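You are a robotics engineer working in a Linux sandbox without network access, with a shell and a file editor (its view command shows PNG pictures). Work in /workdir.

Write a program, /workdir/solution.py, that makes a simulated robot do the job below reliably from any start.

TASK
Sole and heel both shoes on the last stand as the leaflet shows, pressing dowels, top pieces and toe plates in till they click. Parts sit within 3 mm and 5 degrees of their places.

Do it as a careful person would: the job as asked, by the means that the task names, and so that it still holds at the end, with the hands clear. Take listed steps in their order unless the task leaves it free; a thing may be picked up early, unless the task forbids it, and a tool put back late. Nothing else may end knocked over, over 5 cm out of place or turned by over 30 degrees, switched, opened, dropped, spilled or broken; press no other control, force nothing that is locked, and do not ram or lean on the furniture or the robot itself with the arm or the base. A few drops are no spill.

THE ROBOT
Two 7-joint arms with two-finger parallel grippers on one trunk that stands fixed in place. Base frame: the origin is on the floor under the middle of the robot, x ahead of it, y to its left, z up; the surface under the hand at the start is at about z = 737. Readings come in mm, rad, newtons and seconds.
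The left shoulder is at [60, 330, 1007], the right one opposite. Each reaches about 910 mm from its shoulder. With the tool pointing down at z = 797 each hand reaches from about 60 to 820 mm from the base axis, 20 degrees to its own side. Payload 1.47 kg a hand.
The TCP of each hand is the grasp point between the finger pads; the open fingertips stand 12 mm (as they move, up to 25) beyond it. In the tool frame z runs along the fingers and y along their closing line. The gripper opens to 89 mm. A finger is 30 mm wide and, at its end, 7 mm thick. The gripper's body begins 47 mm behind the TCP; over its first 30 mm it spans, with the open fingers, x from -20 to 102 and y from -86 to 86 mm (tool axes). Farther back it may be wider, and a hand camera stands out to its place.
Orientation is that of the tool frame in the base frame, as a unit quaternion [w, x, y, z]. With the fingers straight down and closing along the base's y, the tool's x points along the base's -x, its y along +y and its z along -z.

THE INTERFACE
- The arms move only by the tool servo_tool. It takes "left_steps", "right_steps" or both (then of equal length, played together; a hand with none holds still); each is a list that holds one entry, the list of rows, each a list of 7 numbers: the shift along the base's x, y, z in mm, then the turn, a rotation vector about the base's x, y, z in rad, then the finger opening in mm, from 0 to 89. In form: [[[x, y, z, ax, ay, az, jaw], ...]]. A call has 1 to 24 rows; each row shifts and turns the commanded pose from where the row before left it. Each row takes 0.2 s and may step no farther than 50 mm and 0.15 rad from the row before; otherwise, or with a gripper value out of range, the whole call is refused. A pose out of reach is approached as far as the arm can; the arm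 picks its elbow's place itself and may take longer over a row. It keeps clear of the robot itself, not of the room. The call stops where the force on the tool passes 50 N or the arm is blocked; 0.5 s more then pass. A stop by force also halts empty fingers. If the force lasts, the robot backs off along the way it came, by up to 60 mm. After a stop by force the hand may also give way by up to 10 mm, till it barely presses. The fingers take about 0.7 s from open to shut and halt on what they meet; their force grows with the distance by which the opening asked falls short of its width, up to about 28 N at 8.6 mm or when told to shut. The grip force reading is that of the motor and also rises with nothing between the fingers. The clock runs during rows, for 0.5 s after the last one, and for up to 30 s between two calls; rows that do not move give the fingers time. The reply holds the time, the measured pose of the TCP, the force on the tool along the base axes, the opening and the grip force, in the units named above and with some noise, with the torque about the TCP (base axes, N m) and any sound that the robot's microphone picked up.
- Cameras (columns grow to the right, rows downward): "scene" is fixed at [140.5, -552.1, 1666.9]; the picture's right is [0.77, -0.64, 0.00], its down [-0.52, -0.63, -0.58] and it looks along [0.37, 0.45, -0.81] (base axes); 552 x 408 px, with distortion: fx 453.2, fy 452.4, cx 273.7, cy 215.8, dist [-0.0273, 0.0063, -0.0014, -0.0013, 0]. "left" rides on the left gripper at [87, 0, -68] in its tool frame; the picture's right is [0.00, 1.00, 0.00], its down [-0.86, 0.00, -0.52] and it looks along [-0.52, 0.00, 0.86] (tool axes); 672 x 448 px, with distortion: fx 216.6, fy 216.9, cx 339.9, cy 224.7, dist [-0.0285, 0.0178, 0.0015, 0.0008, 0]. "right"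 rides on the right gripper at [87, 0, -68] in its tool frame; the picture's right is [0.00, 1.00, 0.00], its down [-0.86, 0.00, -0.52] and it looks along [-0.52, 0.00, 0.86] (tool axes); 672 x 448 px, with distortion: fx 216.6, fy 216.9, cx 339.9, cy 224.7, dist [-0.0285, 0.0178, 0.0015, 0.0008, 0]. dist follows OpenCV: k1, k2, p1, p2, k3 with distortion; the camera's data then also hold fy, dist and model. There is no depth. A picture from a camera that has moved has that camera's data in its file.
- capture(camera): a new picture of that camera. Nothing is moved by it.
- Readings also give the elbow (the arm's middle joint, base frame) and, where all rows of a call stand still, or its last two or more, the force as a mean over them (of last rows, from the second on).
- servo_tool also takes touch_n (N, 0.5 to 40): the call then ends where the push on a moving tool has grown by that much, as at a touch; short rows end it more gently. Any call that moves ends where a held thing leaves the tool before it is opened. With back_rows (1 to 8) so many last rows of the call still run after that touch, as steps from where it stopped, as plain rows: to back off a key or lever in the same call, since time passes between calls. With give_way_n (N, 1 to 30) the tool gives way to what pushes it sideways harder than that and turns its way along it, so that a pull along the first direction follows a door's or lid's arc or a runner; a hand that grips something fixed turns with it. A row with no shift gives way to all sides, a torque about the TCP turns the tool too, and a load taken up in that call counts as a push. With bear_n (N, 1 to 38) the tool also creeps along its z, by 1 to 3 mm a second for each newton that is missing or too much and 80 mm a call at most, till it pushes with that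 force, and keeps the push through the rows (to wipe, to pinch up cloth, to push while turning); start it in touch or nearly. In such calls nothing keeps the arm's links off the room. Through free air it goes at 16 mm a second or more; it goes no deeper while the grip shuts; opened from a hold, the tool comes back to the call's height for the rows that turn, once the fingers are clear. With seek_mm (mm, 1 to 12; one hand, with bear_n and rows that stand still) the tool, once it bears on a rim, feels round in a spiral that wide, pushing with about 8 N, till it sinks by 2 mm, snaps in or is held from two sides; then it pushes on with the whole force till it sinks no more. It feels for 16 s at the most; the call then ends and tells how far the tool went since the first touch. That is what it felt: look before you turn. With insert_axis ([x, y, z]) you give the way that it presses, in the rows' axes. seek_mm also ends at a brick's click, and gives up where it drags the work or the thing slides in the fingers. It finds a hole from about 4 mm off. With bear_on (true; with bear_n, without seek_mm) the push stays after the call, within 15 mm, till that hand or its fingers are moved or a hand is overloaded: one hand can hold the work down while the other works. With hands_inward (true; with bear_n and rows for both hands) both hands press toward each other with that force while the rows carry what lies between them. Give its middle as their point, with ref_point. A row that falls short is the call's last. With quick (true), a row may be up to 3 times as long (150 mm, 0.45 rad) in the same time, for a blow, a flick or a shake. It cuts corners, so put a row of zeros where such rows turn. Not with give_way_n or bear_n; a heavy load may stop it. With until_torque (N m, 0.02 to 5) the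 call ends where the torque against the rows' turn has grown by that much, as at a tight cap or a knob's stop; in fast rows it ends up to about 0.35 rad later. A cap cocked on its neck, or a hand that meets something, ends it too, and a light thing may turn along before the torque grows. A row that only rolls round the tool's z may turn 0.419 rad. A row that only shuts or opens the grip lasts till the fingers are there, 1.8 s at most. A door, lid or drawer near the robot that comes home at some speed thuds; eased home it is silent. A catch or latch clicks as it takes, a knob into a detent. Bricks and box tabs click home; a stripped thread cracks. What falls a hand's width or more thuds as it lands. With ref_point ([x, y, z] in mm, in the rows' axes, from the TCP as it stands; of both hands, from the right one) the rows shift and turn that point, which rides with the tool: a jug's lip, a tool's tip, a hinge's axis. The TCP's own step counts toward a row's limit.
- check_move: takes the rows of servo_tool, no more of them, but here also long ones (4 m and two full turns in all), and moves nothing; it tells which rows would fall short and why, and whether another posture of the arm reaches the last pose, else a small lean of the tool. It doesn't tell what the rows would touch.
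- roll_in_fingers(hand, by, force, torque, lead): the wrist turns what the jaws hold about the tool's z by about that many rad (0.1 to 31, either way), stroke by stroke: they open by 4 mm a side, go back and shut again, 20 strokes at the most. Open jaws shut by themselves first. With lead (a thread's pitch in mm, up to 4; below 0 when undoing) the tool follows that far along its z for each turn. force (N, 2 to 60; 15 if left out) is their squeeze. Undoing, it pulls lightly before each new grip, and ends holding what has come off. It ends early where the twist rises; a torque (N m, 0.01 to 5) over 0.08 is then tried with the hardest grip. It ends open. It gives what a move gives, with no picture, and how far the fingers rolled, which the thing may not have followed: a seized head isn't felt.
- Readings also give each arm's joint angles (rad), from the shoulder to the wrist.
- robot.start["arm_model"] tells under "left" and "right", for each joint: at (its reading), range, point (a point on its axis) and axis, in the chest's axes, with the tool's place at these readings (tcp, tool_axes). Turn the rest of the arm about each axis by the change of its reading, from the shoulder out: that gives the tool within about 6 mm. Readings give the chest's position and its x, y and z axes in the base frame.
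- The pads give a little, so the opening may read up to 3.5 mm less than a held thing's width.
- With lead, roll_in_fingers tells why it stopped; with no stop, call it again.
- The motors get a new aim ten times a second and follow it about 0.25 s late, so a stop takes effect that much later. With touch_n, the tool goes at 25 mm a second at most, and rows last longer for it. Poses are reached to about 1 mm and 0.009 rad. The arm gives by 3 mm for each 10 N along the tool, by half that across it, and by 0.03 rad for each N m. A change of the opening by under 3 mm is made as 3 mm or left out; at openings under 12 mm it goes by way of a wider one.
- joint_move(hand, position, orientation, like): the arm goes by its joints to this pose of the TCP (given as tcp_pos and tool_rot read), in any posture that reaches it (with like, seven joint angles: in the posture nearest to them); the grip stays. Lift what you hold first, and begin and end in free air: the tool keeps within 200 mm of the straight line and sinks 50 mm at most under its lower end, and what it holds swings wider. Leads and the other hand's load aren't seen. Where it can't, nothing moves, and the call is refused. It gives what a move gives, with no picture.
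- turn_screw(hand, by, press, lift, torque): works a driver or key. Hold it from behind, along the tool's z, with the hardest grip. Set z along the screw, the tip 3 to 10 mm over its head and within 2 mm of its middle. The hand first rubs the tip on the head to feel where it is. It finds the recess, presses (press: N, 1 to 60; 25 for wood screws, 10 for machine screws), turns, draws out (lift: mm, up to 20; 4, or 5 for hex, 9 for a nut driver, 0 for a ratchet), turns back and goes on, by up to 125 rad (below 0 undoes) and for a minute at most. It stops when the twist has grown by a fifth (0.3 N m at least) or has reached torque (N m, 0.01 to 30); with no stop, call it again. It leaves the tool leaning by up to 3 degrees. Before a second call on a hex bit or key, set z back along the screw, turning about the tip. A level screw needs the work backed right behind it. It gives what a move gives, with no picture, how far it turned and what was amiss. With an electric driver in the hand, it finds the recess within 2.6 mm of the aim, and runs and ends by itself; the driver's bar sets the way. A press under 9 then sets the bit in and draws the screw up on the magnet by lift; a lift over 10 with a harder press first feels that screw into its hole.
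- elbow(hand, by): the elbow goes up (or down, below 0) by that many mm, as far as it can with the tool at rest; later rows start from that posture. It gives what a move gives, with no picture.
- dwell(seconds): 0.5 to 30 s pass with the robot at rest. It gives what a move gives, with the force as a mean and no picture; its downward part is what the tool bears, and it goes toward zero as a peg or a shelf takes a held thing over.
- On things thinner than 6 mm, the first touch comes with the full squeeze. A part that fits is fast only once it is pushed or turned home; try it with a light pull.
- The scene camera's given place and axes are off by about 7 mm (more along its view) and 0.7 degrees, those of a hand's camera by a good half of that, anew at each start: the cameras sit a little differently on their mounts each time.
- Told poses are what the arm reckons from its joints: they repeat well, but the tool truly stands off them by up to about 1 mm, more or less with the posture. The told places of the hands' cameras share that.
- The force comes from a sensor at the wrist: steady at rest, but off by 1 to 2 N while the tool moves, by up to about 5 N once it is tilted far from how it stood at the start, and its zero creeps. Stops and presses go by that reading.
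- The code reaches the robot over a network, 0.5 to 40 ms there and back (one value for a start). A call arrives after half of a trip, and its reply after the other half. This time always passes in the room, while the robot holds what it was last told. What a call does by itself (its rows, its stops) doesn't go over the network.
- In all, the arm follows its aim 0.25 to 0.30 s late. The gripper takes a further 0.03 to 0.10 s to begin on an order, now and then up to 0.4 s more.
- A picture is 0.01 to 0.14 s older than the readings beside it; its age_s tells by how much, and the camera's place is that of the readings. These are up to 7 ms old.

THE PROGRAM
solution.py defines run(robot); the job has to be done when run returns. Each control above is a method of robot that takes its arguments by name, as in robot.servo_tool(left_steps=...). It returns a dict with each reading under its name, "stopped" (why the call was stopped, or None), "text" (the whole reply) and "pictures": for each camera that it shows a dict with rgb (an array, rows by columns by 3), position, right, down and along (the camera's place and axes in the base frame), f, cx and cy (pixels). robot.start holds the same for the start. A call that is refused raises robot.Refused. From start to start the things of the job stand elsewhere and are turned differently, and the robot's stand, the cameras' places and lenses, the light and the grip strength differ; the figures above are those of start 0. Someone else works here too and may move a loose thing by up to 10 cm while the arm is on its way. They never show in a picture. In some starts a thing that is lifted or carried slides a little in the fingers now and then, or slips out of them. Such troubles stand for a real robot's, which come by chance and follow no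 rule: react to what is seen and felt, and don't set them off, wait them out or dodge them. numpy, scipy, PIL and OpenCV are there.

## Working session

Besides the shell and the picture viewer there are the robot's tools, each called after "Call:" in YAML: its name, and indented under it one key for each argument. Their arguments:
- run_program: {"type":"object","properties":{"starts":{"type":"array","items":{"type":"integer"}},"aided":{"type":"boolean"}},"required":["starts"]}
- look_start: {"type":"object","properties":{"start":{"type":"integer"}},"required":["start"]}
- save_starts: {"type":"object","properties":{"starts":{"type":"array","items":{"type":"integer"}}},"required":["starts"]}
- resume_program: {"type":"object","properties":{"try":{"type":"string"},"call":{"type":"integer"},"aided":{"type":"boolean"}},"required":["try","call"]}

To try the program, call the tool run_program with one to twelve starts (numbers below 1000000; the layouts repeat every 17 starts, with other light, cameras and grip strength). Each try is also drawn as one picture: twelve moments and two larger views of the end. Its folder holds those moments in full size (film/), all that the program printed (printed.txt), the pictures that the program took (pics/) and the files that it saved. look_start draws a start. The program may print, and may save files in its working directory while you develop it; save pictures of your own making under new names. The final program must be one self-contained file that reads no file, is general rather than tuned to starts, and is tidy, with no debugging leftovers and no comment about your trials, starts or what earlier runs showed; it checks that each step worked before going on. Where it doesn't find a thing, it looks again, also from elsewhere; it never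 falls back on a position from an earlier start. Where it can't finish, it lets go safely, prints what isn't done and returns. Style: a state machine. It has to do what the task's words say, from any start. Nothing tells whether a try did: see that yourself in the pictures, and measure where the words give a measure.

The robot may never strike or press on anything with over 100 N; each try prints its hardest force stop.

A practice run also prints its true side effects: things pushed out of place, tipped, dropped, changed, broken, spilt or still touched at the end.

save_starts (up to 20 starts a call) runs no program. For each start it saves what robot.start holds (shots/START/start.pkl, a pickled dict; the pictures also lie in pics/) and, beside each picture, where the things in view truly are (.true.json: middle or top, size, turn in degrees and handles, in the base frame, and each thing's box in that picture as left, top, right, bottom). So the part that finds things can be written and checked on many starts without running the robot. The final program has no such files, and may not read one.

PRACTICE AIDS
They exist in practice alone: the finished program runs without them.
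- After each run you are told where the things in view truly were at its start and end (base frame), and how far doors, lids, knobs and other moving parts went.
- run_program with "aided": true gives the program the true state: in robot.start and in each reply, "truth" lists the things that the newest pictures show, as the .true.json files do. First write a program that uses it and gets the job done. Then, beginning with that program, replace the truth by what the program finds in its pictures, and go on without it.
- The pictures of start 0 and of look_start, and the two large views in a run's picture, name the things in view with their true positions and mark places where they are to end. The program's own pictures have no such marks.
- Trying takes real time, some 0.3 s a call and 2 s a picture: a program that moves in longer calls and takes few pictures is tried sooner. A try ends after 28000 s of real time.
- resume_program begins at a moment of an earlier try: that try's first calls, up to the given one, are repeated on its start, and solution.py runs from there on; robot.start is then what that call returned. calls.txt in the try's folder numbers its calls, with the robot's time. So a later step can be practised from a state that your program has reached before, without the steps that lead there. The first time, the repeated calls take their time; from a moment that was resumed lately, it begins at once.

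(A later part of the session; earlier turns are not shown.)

Call:
run_program:
  starts: [75,76,77,78,79,80,81,82,83,84,85,91]

```text
start 75: the program ran to its end; ended at 1017 s after 525 calls; force stops 0; side effects: none; picture: runs/056_start75/film.png
truly, at the start (base frame, mm): steel shank middle [382.0, -426.0, 758.0], turned 0.0 degrees; cork filler middle [449.0, -363.0, 758.0], turned 0.0 degrees; leather sole middle [446.0, -176.0, 766.0], turned 0.0 degrees; dark heel lift middle [346.0, -276.0, 759.0], turned 0.0 degrees; pale heel lift middle [546.0, -275.0, 759.0], turned 0.0 degrees; dark heel lift middle [446.0, -276.0, 759.0], turned 0.0 degrees; steel shank middle [454.0, 428.0, 758.0], turned -4.0 degrees; cork filler middle [517.0, 361.0, 758.0], turned -4.0 degrees; leather sole middle [502.0, 174.0, 766.0], turned -4.0 degrees; dark heel lift middle [408.0, 281.0, 759.0], turned -4.0 degrees; pale heel lift middle [607.0, 268.0, 759.0], turned -4.0 degrees; dark heel lift middle [508.0, 274.0, 759.0], turned -4.0 degrees; heel dowel middle [475.0, -424.0, 767.0], turned 0.0 degrees; heel dowel middle [520.0, -423.0, 767.0], turned 0.0 degrees; rubber top piece middle [346.0, -364.0, 761.0], turned 0.0 degrees; toe plate middle [608.0, -221.0, 746.0], turned 23.0 degrees
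truly, at the end (base frame, mm): leather sole middle [461.0, -47.0, 873.0], turned 3.0 degrees; dark heel lift middle [373.0, -51.0, 883.0], turned 3.0 degrees; pale heel lift middle [373.0, -51.0, 877.0], turned 3.0 degrees; dark heel lift middle [373.0, -51.0, 871.0], turned 3.0 degrees; leather sole middle [455.0, 73.0, 873.0], turned 3.0 degrees; dark heel lift middle [367.0, 69.0, 883.0], turned 3.0 degrees; pale heel lift middle [367.0, 69.0, 877.0], turned 3.0 degrees; dark heel lift middle [367.0, 69.0, 871.0], turned 3.0 degrees; rubber top piece middle [373.0, -51.0, 890.0], turned 3.0 degrees; toe plate middle [569.0, -46.0, 879.0], turned 3.0 degrees; rubber top piece middle [367.0, 69.0, 890.0], turned 2.0 degrees; toe plate middle [563.0, 82.0, 879.0], turned 3.0 degrees; wax tin middle [352.0, -608.0, 752.0], turned -87.0 degrees; parts board middle [447.0, -284.0, 755.0], turned -90.0 degrees; parts board middle [509.0, 282.0, 755.0], turned -94.0 degrees; cream jar middle [396.0, -686.0, 762.0], turned -87.0 degrees

start 76: the program ran to its end; ended at 1164 s after 604 calls; force stops 2, the hardest at 63 N; side effects: none; picture: runs/056_start76/film.png
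truly, at the start (base frame, mm): steel shank middle [563.0, -386.0, 762.0], turned -2.0 degrees; cork filler middle [633.0, -326.0, 762.0], turned -2.0 degrees; leather sole middle [637.0, -139.0, 770.0], turned -2.0 degrees; dark heel lift middle [533.0, -235.0, 763.0], turned -2.0 degrees; pale heel lift middle [732.0, -242.0, 763.0], turned -2.0 degrees; dark heel lift middle [632.0, -239.0, 763.0], turned -2.0 degrees; steel shank middle [473.0, 486.0, 762.0], turned 15.0 degrees; cork filler middle [555.0, 443.0, 762.0], turned 15.0 degrees; leather sole middle [792.0, 203.0, 748.0], turned 77.0 degrees; dark heel lift middle [478.0, 332.0, 763.0], turned 15.0 degrees; pale heel lift middle [671.0, 384.0, 763.0], turned 15.0 degrees; dark heel lift middle [574.0, 358.0, 763.0], turned 15.0 degrees; heel dowel middle [656.0, -388.0, 771.0], turned -2.0 degrees; heel dowel middle [701.0, -389.0, 771.0], turned -2.0 degrees; rubber top piece middle [529.0, -323.0, 764.0], turned -2.0 degrees; toe plate middle [769.0, -348.0, 759.0], turned -140.0 degrees
truly, at the end (base frame, mm): leather sole middle [613.0, 18.0, 876.0], turned 6.0 degrees; dark heel lift middle [525.0, 10.0, 886.0], turned 6.0 degrees; pale heel lift middle [525.0, 10.0, 880.0], turned 6.0 degrees; dark heel lift middle [514.0, 130.0, 886.0], turned 5.0 degrees; leather sole middle [601.0, 138.0, 876.0], turned 6.0 degrees; dark heel lift middle [525.0, 10.0, 874.0], turned 5.0 degrees; pale heel lift middle [514.0, 130.0, 880.0], turned 6.0 degrees; dark heel lift middle [514.0, 130.0, 874.0], turned 6.0 degrees; rubber top piece middle [525.0, 10.0, 894.0], turned 6.0 degrees; toe plate middle [709.0, 152.0, 882.0], turned 4.0 degrees; rubber top piece middle [514.0, 129.0, 894.0], turned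 5.0 degrees; toe plate middle [721.0, 25.0, 882.0], turned 5.0 degrees; wax tin middle [531.0, -547.0, 756.0], turned -85.0 degrees; parts board middle [573.0, 366.0, 759.0], turned -75.0 degrees; cream jar middle [579.0, -623.0, 766.0], turned -85.0 degrees; dauber middle [534.0, -682.0, 781.0], turned -85.0 degrees

start 77: the program ran to its end; ended at 1068 s after 575 calls; force stops 0; side effects: none; picture: runs/056_start77/film.png
truly, at the start (base frame, mm): steel shank middle [457.0, -362.0, 768.0], turned -7.0 degrees; cork filler middle [532.0, -308.0, 768.0], turned -7.0 degrees; leather sole middle [553.0, -122.0, 776.0], turned -7.0 degrees; dark heel lift middle [440.0, -209.0, 769.0], turned -7.0 degrees; pale heel lift middle [638.0, -234.0, 769.0], turned -7.0 degrees; dark heel lift middle [539.0, -221.0, 769.0], turned -7.0 degrees; steel shank middle [675.0, 456.0, 768.0], turned -23.0 degrees; cork filler middle [712.0, 372.0, 768.0], turned -23.0 degrees; leather sole middle [637.0, 201.0, 776.0], turned -23.0 degrees; dark heel lift middle [583.0, 332.0, 769.0], turned -23.0 degrees; pale heel lift middle [767.0, 254.0, 769.0], turned -23.0 degrees; dark heel lift middle [675.0, 293.0, 769.0], turned -23.0 degrees; heel dowel middle [549.0, -372.0, 777.0], turned -7.0 degrees; heel dowel middle [594.0, -377.0, 777.0], turned -7.0 degrees; rubber top piece middle [429.0, -296.0, 771.0], turned -7.0 degrees; toe plate middle [546.0, -466.0, 756.0], turned -5.0 degrees
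truly, at the end (base frame, mm): leather sole middle [570.0, -17.0, 882.0], turned -5.0 degrees; dark heel lift middle [483.0, -10.0, 892.0], turned -6.0 degrees; pale heel lift middle [483.0, -10.0, 886.0], turned -5.0 degrees; dark heel lift middle [483.0, -10.0, 880.0], turned -5.0 degrees; leather sole middle [580.0, 103.0, 882.0], turned -5.0 degrees; dark heel lift middle [492.0, 110.0, 892.0], turned -5.0 degrees; pale heel lift middle [492.0, 111.0, 886.0], turned -5.0 degrees; dark heel lift middle [492.0, 111.0, 880.0], turned -5.0 degrees; rubber top piece middle [483.0, -10.0, 900.0], turned -6.0 degrees; toe plate middle [678.0, -29.0, 889.0], turned -5.0 degrees; rubber top piece middle [492.0, 110.0, 900.0], turned -5.0 degrees; toe plate middle [689.0, 98.0, 889.0], turned -4.0 degrees; wax tin middle [391.0, -559.0, 762.0], turned -95.0 degrees; cream jar middle [425.0, -642.0, 772.0], turned -95.0 degrees; dauber middle [370.0, -693.0, 787.0], turned -95.0 degrees; parts board middle [539.0, -229.0, 765.0], turned -97.0 degrees

start 78: the program ran to its end; ended at 2009 s after 838 calls; force stops 0; side effects: none; picture: runs/056_start78/film.png
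truly, at the start (base frame, mm): steel shank middle [585.0, -346.0, 764.0], turned 6.0 degrees; cork filler middle [646.0, -276.0, 764.0], turned 6.0 degrees; leather sole middle [625.0, -90.0, 772.0], turned 6.0 degrees; dark heel lift middle [534.0, -200.0, 765.0], turned 6.0 degrees; pale heel lift middle [733.0, -180.0, 765.0], turned 6.0 degrees; dark heel lift middle [634.0, -190.0, 765.0], turned 6.0 degrees; steel shank middle [531.0, 525.0, 764.0], turned 14.0 degrees; cork filler middle [612.0, 480.0, 764.0], turned 14.0 degrees; leather sole middle [656.0, 298.0, 772.0], turned 14.0 degrees; dark heel lift middle [533.0, 371.0, 765.0], turned 14.0 degrees; pale heel lift middle [727.0, 420.0, 765.0], turned 14.0 degrees; dark heel lift middle [630.0, 395.0, 765.0], turned 14.0 degrees; heel dowel middle [677.0, -335.0, 773.0], turned 6.0 degrees; heel dowel middle [722.0, -330.0, 773.0], turned 6.0 degrees; rubber top piece middle [543.0, -288.0, 766.0], turned 6.0 degrees; toe plate middle [633.0, -398.0, 752.0], turned -17.0 degrees
truly, at the end (base frame, mm): leather sole middle [634.0, 29.0, 878.0], turned 5.0 degrees; dark heel lift middle [546.0, 21.0, 888.0], turned 5.0 degrees; pale heel lift middle [546.0, 22.0, 882.0], turned 5.0 degrees; dark heel lift middle [546.0, 21.0, 876.0], turned 5.0 degrees; leather sole middle [624.0, 148.0, 878.0], turned 5.0 degrees; dark heel lift middle [536.0, 140.0, 876.0], turned 5.0 degrees; pale heel lift middle [536.0, 141.0, 882.0], turned 5.0 degrees; dark heel lift middle [536.0, 141.0, 888.0], turned 5.0 degrees; rubber top piece middle [546.0, 21.0, 896.0], turned 5.0 degrees; toe plate middle [712.0, -368.0, 752.0], turned 172.0 degrees; rubber top piece middle [536.0, 141.0, 896.0], turned 5.0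 degrees; toe plate middle [742.0, 34.0, 884.0], turned 5.0 degrees; wax tin middle [546.0, -536.0, 757.0], turned -85.0 degrees; parts board middle [629.0, 403.0, 760.0], turned -76.0 degrees; dauber middle [547.0, -671.0, 783.0], turned -85.0 degrees

start 79: the program ran to its end; ended at 1045 s after 528 calls; force stops 2, the hardest at 50 N; side effects: none; picture: runs/056_start79/film.png
truly, at the start (base frame, mm): steel shank middle [347.0, -461.0, 768.0], turned -2.0 degrees; cork filler middle [416.0, -400.0, 768.0], turned -2.0 degrees; leather sole middle [419.0, -213.0, 776.0], turned -2.0 degrees; dark heel lift middle [315.0, -310.0, 769.0], turned -2.0 degrees; pale heel lift middle [515.0, -316.0, 769.0], turned -2.0 degrees; dark heel lift middle [415.0, -313.0, 769.0], turned -2.0 degrees; steel shank middle [537.0, 383.0, 768.0], turned -11.0 degrees; cork filler middle [591.0, 309.0, 768.0], turned -11.0 degrees; leather sole middle [553.0, 126.0, 776.0], turned -11.0 degrees; dark heel lift middle [473.0, 243.0, 769.0], turned -11.0 degrees; pale heel lift middle [669.0, 205.0, 769.0], turned -11.0 degrees; dark heel lift middle [571.0, 224.0, 769.0], turned -11.0 degrees; heel dowel middle [439.0, -462.0, 777.0], turned -2.0 degrees; heel dowel middle [484.0, -463.0, 777.0], turned -2.0 degrees; rubber top piece middle [312.0, -398.0, 771.0], turned -2.0 degrees; toe plate middle [580.0, -249.0, 756.0], turned 140.0 degrees
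truly, at the end (base frame, mm): leather sole middle [439.0, -93.0, 882.0], turned -3.0 degrees; pale heel lift middle [351.0, -88.0, 886.0], turned -3.0 degrees; dark heel lift middle [351.0, -88.0, 880.0], turned -3.0 degrees; leather sole middle [446.0, 27.0, 882.0], turned -3.0 degrees; dark heel lift middle [351.0, -88.0, 892.0], turned -3.0 degrees; rubber top piece middle [351.0, -88.0, 900.0], turned -3.0 degrees; toe plate middle [547.0, -104.0, 889.0], turned -3.0 degrees; rubber top piece middle [358.0, 32.0, 900.0], turned -2.0 degrees; toe plate middle [555.0, 24.0, 889.0], turned -3.0 degrees; parts board middle [416.0, -321.0, 765.0], turned -92.0 degrees; wax tin middle [272.0, -639.0, 762.0], turned -93.0 degrees; cream jar middle [307.0, -722.0, 772.0], turned -93.0 degrees; leaflet middle [711.0, -384.0, 881.0], turned -95.0 degrees; parts board middle [573.0, 232.0, 765.0], turned -101.0 degrees; orange flannel middle [474.0, -739.0, 764.0], its own corners [[503.0, -751.0, 749.0], [468.0, -837.0, 749.0], [527.0, -819.0, 754.0], [396.0, -708.0, 749.0]], 31% lying open; dauber middle [254.0, -773.0, 787.0], turned -93.0 degrees

start 80: the program ran to its end; ended at 1068 s after 557 calls; force stops 0; side effects: none; picture: runs/056_start80/film.png
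truly, at the start (base frame, mm): steel shank middle [358.0, -574.0, 753.0], turned -2.0 degrees; cork filler middle [428.0, -514.0, 753.0], turned -2.0 degrees; leather sole middle [434.0, -327.0, 761.0], turned -2.0 degrees; dark heel lift middle [328.0, -423.0, 754.0], turned -2.0 degrees; pale heel lift middle [528.0, -431.0, 754.0], turned -2.0 degrees; dark heel lift middle [428.0, -427.0, 754.0], turned -2.0 degrees; steel shank middle [474.0, 323.0, 753.0], turned -6.0 degrees; cork filler middle [534.0, 253.0, 753.0], turned -6.0 degrees; leather sole middle [512.0, 68.0, 761.0], turned -6.0 degrees; dark heel lift middle [422.0, 178.0, 754.0], turned -6.0 degrees; pale heel lift middle [621.0, 157.0, 754.0], turned -6.0 degrees; dark heel lift middle [521.0, 168.0, 754.0], turned -6.0 degrees; heel dowel middle [451.0, -576.0, 762.0], turned -2.0 degrees; heel dowel middle [496.0, -578.0, 762.0], turned -2.0 degrees; rubber top piece middle [325.0, -511.0, 756.0], turned -2.0 degrees; toe plate middle [474.0, -635.0, 741.0], turned -30.0 degrees
truly, at the end (base frame, mm): leather sole middle [479.0, -178.0, 867.0], turned -4.0 degrees; dark heel lift middle [391.0, -172.0, 877.0], turned -4.0 degrees; pale heel lift middle [391.0, -173.0, 871.0], turned -4.0 degrees; dark heel lift middle [391.0, -173.0, 865.0], turned -4.0 degrees; leather sole middle [486.0, -60.0, 867.0], turned -4.0 degrees; dark heel lift middle [399.0, -54.0, 877.0], turned -4.0 degrees; pale heel lift middle [399.0, -53.0, 871.0], turned -4.0 degrees; dark heel lift middle [398.0, -54.0, 865.0], turned -4.0 degrees; rubber top piece middle [391.0, -173.0, 885.0], turned -4.0 degrees; toe plate middle [587.0, -190.0, 874.0], turned -2.0 degrees; rubber top piece middle [399.0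, -53.0, 885.0], turned -4.0 degrees; toe plate middle [595.0, -62.0, 874.0], turned -4.0 degrees; parts board middle [429.0, -435.0, 750.0], turned -92.0 degrees; leaflet middle [722.0, -445.0, 866.0], turned -100.0 degrees; wax tin middle [308.0, -724.0, 747.0], turned -94.0 degrees; parts board middle [523.0, 175.0, 750.0], turned -96.0 degrees

start 81: the program ran to its end; ended at 1278 s after 635 calls; force stops 3, the hardest at 56 N; side effects: none; picture: runs/056_start81/film.png
truly, at the start (base frame, mm): steel shank middle [462.0, -400.0, 754.0], turned 2.0 degrees; cork filler middle [527.0, -334.0, 754.0], turned 2.0 degrees; leather sole middle [517.0, -147.0, 762.0], turned 2.0 degrees; dark heel lift middle [420.0, -251.0, 755.0], turned 2.0 degrees; pale heel lift middle [620.0, -243.0, 755.0], turned 2.0 degrees; dark heel lift middle [520.0, -247.0, 755.0], turned 2.0 degrees; steel shank middle [475.0, 431.0, 754.0], turned -1.0 degrees; cork filler middle [542.0, 367.0, 754.0], turned -1.0 degrees; leather sole middle [536.0, 180.0, 762.0], turned -1.0 degrees; dark heel lift middle [436.0, 282.0, 755.0], turned -1.0 degrees; pale heel lift middle [636.0, 278.0, 755.0], turned -1.0 degrees; dark heel lift middle [536.0, 280.0, 755.0], turned -1.0 degrees; heel dowel middle [554.0, -394.0, 763.0], turned 2.0 degrees; heel dowel middle [599.0, -392.0, 763.0], turned 2.0 degrees; rubber top piece middle [423.0, -339.0, 756.0], turned 2.0 degrees; toe plate middle [567.0, -466.0, 742.0], turned 97.0 degrees
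truly, at the end (base frame, mm): leather sole middle [535.0, -41.0, 868.0], turned 1.0 degrees; dark heel lift middle [447.0, -43.0, 878.0], turned 1.0 degrees; pale heel lift middle [446.0, -42.0, 872.0], turned 1.0 degrees; dark heel lift middle [446.0, -42.0, 866.0], turned 1.0 degrees; leather sole middle [533.0, 78.0, 868.0], turned 0.0 degrees; dark heel lift middle [445.0, 77.0, 878.0], turned 0.0 degrees; pale heel lift middle [445.0, 77.0, 872.0], turned 0.0 degrees; dark heel lift middle [445.0, 77.0, 866.0], turned 0.0 degrees; rubber top piece middle [446.0, -43.0, 886.0], turned 1.0 degrees; toe plate middle [643.0, -45.0, 874.0], turned 1.0 degrees; rubber top piece middle [445.0, 77.0, 886.0], turned 1.0 degrees; toe plate middle [642.0, 83.0, 874.0], turned -1.0 degrees; wax tin middle [404.0, -598.0, 747.0], turned -89.0 degrees; parts board middle [538.0, 288.0, 750.0], turned -91.0 degrees; cream jar middle [445.0, -678.0, 758.0], turned -89.0 degrees; parts board middle [521.0, -255.0, 750.0], turned -88.0 degrees

start 82: the program ran to its end; ended at 1127 s after 581 calls; force stops 0; side effects: none; picture: runs/056_start82/film.png
truly, at the start (base frame, mm): steel shank middle [493.0, -388.0, 763.0], turned -6.0 degrees; cork filler middle [567.0, -333.0, 763.0], turned -6.0 degrees; leather sole middle [502.0, -145.0, 767.0], turned -2.0 degrees; dark heel lift middle [473.0, -235.0, 765.0], turned -6.0 degrees; pale heel lift middle [672.0, -257.0, 765.0], turned -6.0 degrees; dark heel lift middle [573.0, -246.0, 765.0], turned -6.0 degrees; steel shank middle [550.0, 473.0, 763.0], turned -8.0 degrees; cork filler middle [607.0, 401.0, 763.0], turned -8.0 degrees; leather sole middle [578.0, 216.0, 772.0], turned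 -8.0 degrees; dark heel lift middle [492.0, 330.0, 765.0], turned -8.0 degrees; pale heel lift middle [690.0, 301.0, 765.0], turned -8.0 degrees; dark heel lift middle [591.0, 315.0, 765.0], turned -8.0 degrees; heel dowel middle [585.0, -396.0, 773.0], turned -6.0 degrees; heel dowel middle [630.0, -401.0, 773.0], turned -6.0 degrees; rubber top piece middle [464.0, -323.0, 766.0], turned -6.0 degrees; toe plate middle [557.0, -454.0, 752.0], turned -11.0 degrees
truly, at the end (base frame, mm): leather sole middle [582.0, -19.0, 878.0], turned -6.0 degrees; dark heel lift middle [494.0, -10.0, 876.0], turned -6.0 degrees; pale heel lift middle [495.0, -10.0, 882.0], turned -6.0 degrees; dark heel lift middle [495.0, -10.0, 888.0], turned -6.0 degrees; leather sole middle [594.0, 100.0, 878.0], turned -6.0 degrees; dark heel lift middle [507.0, 109.0, 888.0], turned -5.0 degrees; pale heel lift middle [507.0, 109.0, 882.0], turned -5.0 degrees; dark heel lift middle [506.0, 109.0, 876.0], turned -6.0 degrees; rubber top piece middle [494.0, -10.0, 895.0], turned -6.0 degrees; toe plate middle [690.0, -34.0, 884.0], turned -6.0 degrees; rubber top piece middle [506.0, 109.0, 895.0], turned -5.0 degrees; toe plate middle [702.0, 93.0, 884.0], turned -5.0 degrees; wax tin middle [392.0, -558.0, 757.0], turned -96.0 degrees; cream jar middle [424.0, -641.0, 768.0], turned -96.0 degrees; dauber middle [368.0, -691.0, 783.0], turned -96.0 degrees; parts board middle [594.0, 323.0, 760.0], turned -98.0 degrees

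start 83: the program ran to its end; ended at 1060 s after 539 calls; force stops 0; side effects: none; picture: runs/056_start83/film.png
truly, at the start (base frame, mm): steel shank middle [401.0, -321.0, 756.0], turned 0.0 degrees; cork filler middle [469.0, -258.0, 756.0], turned 0.0 degrees; leather sole middle [468.0, -71.0, 764.0], turned 0.0 degrees; dark heel lift middle [366.0, -170.0, 757.0], turned 0.0 degrees; pale heel lift middle [566.0, -172.0, 757.0], turned 0.0 degrees; dark heel lift middle [466.0, -171.0, 757.0], turned 0.0 degrees; steel shank middle [458.0, 524.0, 756.0], turned 0.0 degrees; cork filler middle [526.0, 461.0, 756.0], turned 0.0 degrees; leather sole middle [525.0, 274.0, 764.0], turned 0.0 degrees; dark heel lift middle [423.0, 374.0, 757.0], turned 0.0 degrees; pale heel lift middle [623.0, 375.0, 757.0], turned 0.0 degrees; dark heel lift middle [523.0, 374.0, 757.0], turned 0.0 degrees; heel dowel middle [494.0, -319.0, 765.0], turned 0.0 degrees; heel dowel middle [539.0, -320.0, 765.0], turned 0.0 degrees; rubber top piece middle [366.0, -258.0, 759.0], turned 0.0 degrees; toe plate middle [286.0, -101.0, 744.0], turned -155.0 degrees
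truly, at the end (base frame, mm): leather sole middle [478.0, 36.0, 870.0], turned 0.0 degrees; dark heel lift middle [390.0, 156.0, 880.0], turned 0.0 degrees; pale heel lift middle [390.0, 36.0, 874.0], turned 0.0 degrees; dark heel lift middle [390.0, 36.0, 880.0], turned 0.0 degrees; leather sole middle [479.0, 155.0, 870.0], turned 0.0 degrees; dark heel lift middle [391.0, 156.0, 868.0], turned 0.0 degrees; pale heel lift middle [390.0, 156.0, 874.0], turned 0.0 degrees; dark heel lift middle [390.0, 36.0, 868.0], turned 0.0 degrees; toe plate middle [586.0, 30.0, 876.0], turned 0.0 degrees; rubber top piece middle [390.0, 156.0, 888.0], turned 0.0 degrees; toe plate middle [587.0, 158.0, 876.0], turned 0.0 degrees; wax tin middle [338.0, -519.0, 750.0], turned -90.0 degrees; cream jar middle [378.0, -599.0, 760.0], turned -90.0 degrees; parts board middle [524.0, 382.0, 753.0], turned -90.0 degrees; dauber middle [327.0, -654.0, 775.0], turned -90.0 degrees; orange flannel middle [545.0, -607.0, 751.0], its own corners [[575.0, -618.0, 737.0], [545.0, -707.0, 737.0], [603.0, -685.0, 741.0], [466.0, -581.0, 737.0]], 31% lying open

start 84: the program ran to its end; ended at 1108 s after 567 calls; force stops 1, the hardest at 56 N; side effects: none; picture: runs/056_start84/film.png
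truly, at the start (base frame, mm): steel shank middle [377.0, -506.0, 750.0], turned -1.0 degrees; cork filler middle [446.0, -445.0, 750.0], turned -1.0 degrees; leather sole middle [448.0, -258.0, 758.0], turned -1.0 degrees; dark heel lift middle [345.0, -356.0, 751.0], turned -1.0 degrees; pale heel lift middle [545.0, -361.0, 751.0], turned -1.0 degrees; dark heel lift middle [445.0, -358.0, 751.0], turned -1.0 degrees; steel shank middle [484.0, 384.0, 750.0], turned -12.0 degrees; cork filler middle [537.0, 309.0, 750.0], turned -12.0 degrees; leather sole middle [628.0, -34.0, 736.0], turned -16.0 degrees; dark heel lift middle [419.0, 245.0, 751.0], turned -12.0 degrees; pale heel lift middle [615.0, 205.0, 751.0], turned -12.0 degrees; dark heel lift middle [517.0, 225.0, 751.0], turned -12.0 degrees; heel dowel middle [470.0, -507.0, 759.0], turned -1.0 degrees; heel dowel middle [515.0, -508.0, 759.0], turned -1.0 degrees; rubber top piece middle [343.0, -444.0, 752.0], turned -1.0 degrees; toe plate middle [329.0, -582.0, 738.0], turned -113.0 degrees
truly, at the end (base frame, mm): leather sole middle [448.0, -142.0, 864.0], turned -1.0 degrees; dark heel lift middle [360.0, -141.0, 874.0], turned 0.0 degrees; pale heel lift middle [360.0, -141.0, 868.0], turned 0.0 degrees; dark heel lift middle [360.0, -141.0, 862.0], turned -1.0 degrees; leather sole middle [449.0, -22.0, 864.0], turned -1.0 degrees; dark heel lift middle [361.0, -21.0, 874.0], turned -1.0 degrees; pale heel lift middle [361.0, -21.0, 868.0], turned -1.0 degrees; dark heel lift middle [361.0, -21.0, 862.0], turned -1.0 degrees; rubber top piece middle [359.0, -141.0, 882.0], turned -1.0 degrees; toe plate middle [556.0, -148.0, 870.0], turned -1.0 degrees; rubber top piece middle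 [361.0, -21.0, 882.0], turned -1.0 degrees; toe plate middle [557.0, -20.0, 870.0], turned -1.0 degrees; parts board middle [446.0, -366.0, 747.0], turned -91.0 degrees; wax tin middle [306.0, -696.0, 744.0], turned -91.0 degrees; parts board middle [519.0, 232.0, 747.0], turned -102.0 degrees; leaflet middle [721.0, -409.0, 863.0], turned -91.0 degrees

start 85: the program ran to its end; ended at 1099 s after 585 calls; force stops 0; side effects: none; picture: runs/056_start85/film.png
truly, at the start (base frame, mm): steel shank middle [380.0, -386.0, 751.0], turned -3.0 degrees; cork filler middle [451.0, -327.0, 751.0], turned -3.0 degrees; leather sole middle [459.0, -140.0, 759.0], turned -3.0 degrees; dark heel lift middle [353.0, -235.0, 752.0], turned -3.0 degrees; pale heel lift middle [552.0, -246.0, 752.0], turned -3.0 degrees; dark heel lift middle [452.0, -240.0, 752.0], turned -3.0 degrees; steel shank middle [492.0, 453.0, 751.0], turned -5.0 degrees; cork filler middle [553.0, 384.0, 751.0], turned -5.0 degrees; leather sole middle [708.0, 157.0, 751.0], turned 176.0 degrees; dark heel lift middle [442.0, 307.0, 752.0], turned -5.0 degrees; pale heel lift middle [641.0, 289.0, 752.0], turned -5.0 degrees; dark heel lift middle [542.0, 298.0, 752.0], turned -5.0 degrees; heel dowel middle [472.0, -390.0, 760.0], turned -3.0 degrees; heel dowel middle [517.0, -392.0, 760.0], turned -3.0 degrees; rubber top piece middle [347.0, -322.0, 753.0], turned -3.0 degrees; toe plate middle [605.0, -420.0, 736.0], turned -34.0 degrees
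truly, at the end (base frame, mm): leather sole middle [495.0, -26.0, 865.0], turned -4.0 degrees; dark heel lift middle [407.0, -20.0, 875.0], turned -3.0 degrees; pale heel lift middle [407.0, -20.0, 869.0], turned -4.0 degrees; dark heel lift middle [407.0, -20.0, 863.0], turned -4.0 degrees; leather sole middle [503.0, 93.0, 865.0], turned -4.0 degrees; dark heel lift middle [416.0, 100.0, 875.0], turned -4.0 degrees; pale heel lift middle [416.0, 100.0, 869.0], turned -4.0 degrees; dark heel lift middle [415.0, 99.0, 863.0], turned -4.0 degrees; rubber top piece middle [407.0, -20.0, 883.0], turned -2.0 degrees; rubber top piece middle [415.0, 100.0, 883.0], turned -4.0 degrees; toe plate middle [603.0, -37.0, 871.0], turned -4.0 degrees; wax tin middle [322.0, -570.0, 744.0], turned -94.0 degrees; cream jar middle [356.0, -653.0, 755.0], turned -94.0 degrees; parts board middle [453.0, -248.0, 747.0], turned -93.0 degrees; parts board middle [544.0, 306.0, 747.0], turned -95.0 degrees; dauber middle [303.0, -704.0, 770.0], turned -94.0 degrees

start 91: the program ran to its end; ended at 1122 s after 579 calls; force stops 1, the hardest at 52 N; side effects: none; picture: runs/056_start91/film.png
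truly, at the start (base frame, mm): steel shank middle [598.0, -314.0, 760.0], turned 1.0 degrees; cork filler middle [664.0, -249.0, 760.0], turned 1.0 degrees; leather sole middle [657.0, -62.0, 769.0], turned 1.0 degrees; dark heel lift middle [558.0, -164.0, 762.0], turned 1.0 degrees; pale heel lift middle [758.0, -160.0, 762.0], turned 1.0 degrees; dark heel lift middle [658.0, -162.0, 762.0], turned 1.0 degrees; steel shank middle [531.0, 533.0, 760.0], turned 9.0 degrees; cork filler middle [608.0, 481.0, 760.0], turned 9.0 degrees; leather sole middle [636.0, 296.0, 769.0], turned 9.0 degrees; dark heel lift middle [520.0, 379.0, 762.0], turned 9.0 degrees; pale heel lift middle [717.0, 411.0, 762.0], turned 9.0 degrees; dark heel lift middle [619.0, 395.0, 762.0], turned 9.0 degrees; heel dowel middle [690.0, -310.0, 770.0], turned 1.0 degrees; heel dowel middle [735.0, -309.0, 770.0], turned 1.0 degrees; rubber top piece middle [560.0, -252.0, 763.0], turned 1.0 degrees; toe plate middle [818.0, 100.0, 749.0], turned 81.0 degrees
truly, at the end (base frame, mm): leather sole middle [652.0, 56.0, 875.0], turned 6.0 degrees; dark heel lift middle [564.0, 47.0, 885.0], turned 5.0 degrees; pale heel lift middle [564.0, 47.0, 879.0], turned 5.0 degrees; dark heel lift middle [553.0, 167.0, 885.0], turned 6.0 degrees; leather sole middle [640.0, 175.0, 875.0], turned 6.0 degrees; dark heel lift middle [564.0, 47.0, 873.0], turned 6.0 degrees; pale heel lift middle [553.0, 167.0, 879.0], turned 6.0 degrees; dark heel lift middle [553.0, 167.0, 873.0], turned 6.0 degrees; rubber top piece middle [564.0, 47.0, 892.0], turned 6.0 degrees; toe plate middle [748.0, 189.0, 881.0], turned 5.0 degrees; rubber top piece middle [552.0, 167.0, 892.0], turned 5.0 degrees; toe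 plate middle [760.0, 62.0, 881.0], turned 6.0 degrees; wax tin middle [570.0, -510.0, 754.0], turned -85.0 degrees; parts board middle [618.0, 403.0, 757.0], turned -81.0 degrees; dauber middle [572.0, -645.0, 780.0], turned -85.0 degrees; cream jar middle [617.0, -585.0, 765.0], turned -85.0 degrees
```

```bash
cd /workdir && ./ds.py 056 200; for s in 83 85; do grep -E "^== (press|give|finish)|pressed" runs/056_start$s/log.txt | tail -9 | tr '\n' ';' ; echo; done
```

```text
# 056_start75
# 056_start76
# 056_start77
# 056_start78
  19 toe plate L #586 via-set !SLIP S5 !a mat has been moved S5 via-sli S via-sli S via-sli S via-sli via-sli S via-sli via-set !notthere S via-sli S via-sli S via-sli via-sli via-sli
# 056_start79
# 056_start80
# 056_start81
# 056_start82
# 056_start83
# 056_start84
# 056_start85
# 056_start91
{}
== press [16] top piece left call 428 real 958;>>> pressed 1 26 -0.4;== press [17] top piece right call 455 real 1009;>>> pressed 1 26 -0.1;== press [18] toe plate right call 490 real 1083;>>> pressed 1 26 0.0;== press [19] toe plate left call 532 real 1160;>>> pressed 1 26 -0.0;== finish [20] [] call 538 real 1175;
== press [16] top piece left call 472 real 1024;>>> pressed 1 26 -0.4;== press [17] top piece right call 495 real 1066;>>> pressed 1 26 -0.6;== press [18] toe plate right call 528 real 1145;>>> pressed 1 26 0.3;== press [19] toe plate left call 563 real 1227;>>> pressed 1 26 -0.8;== finish [20] [] call 569 real 1245;
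```

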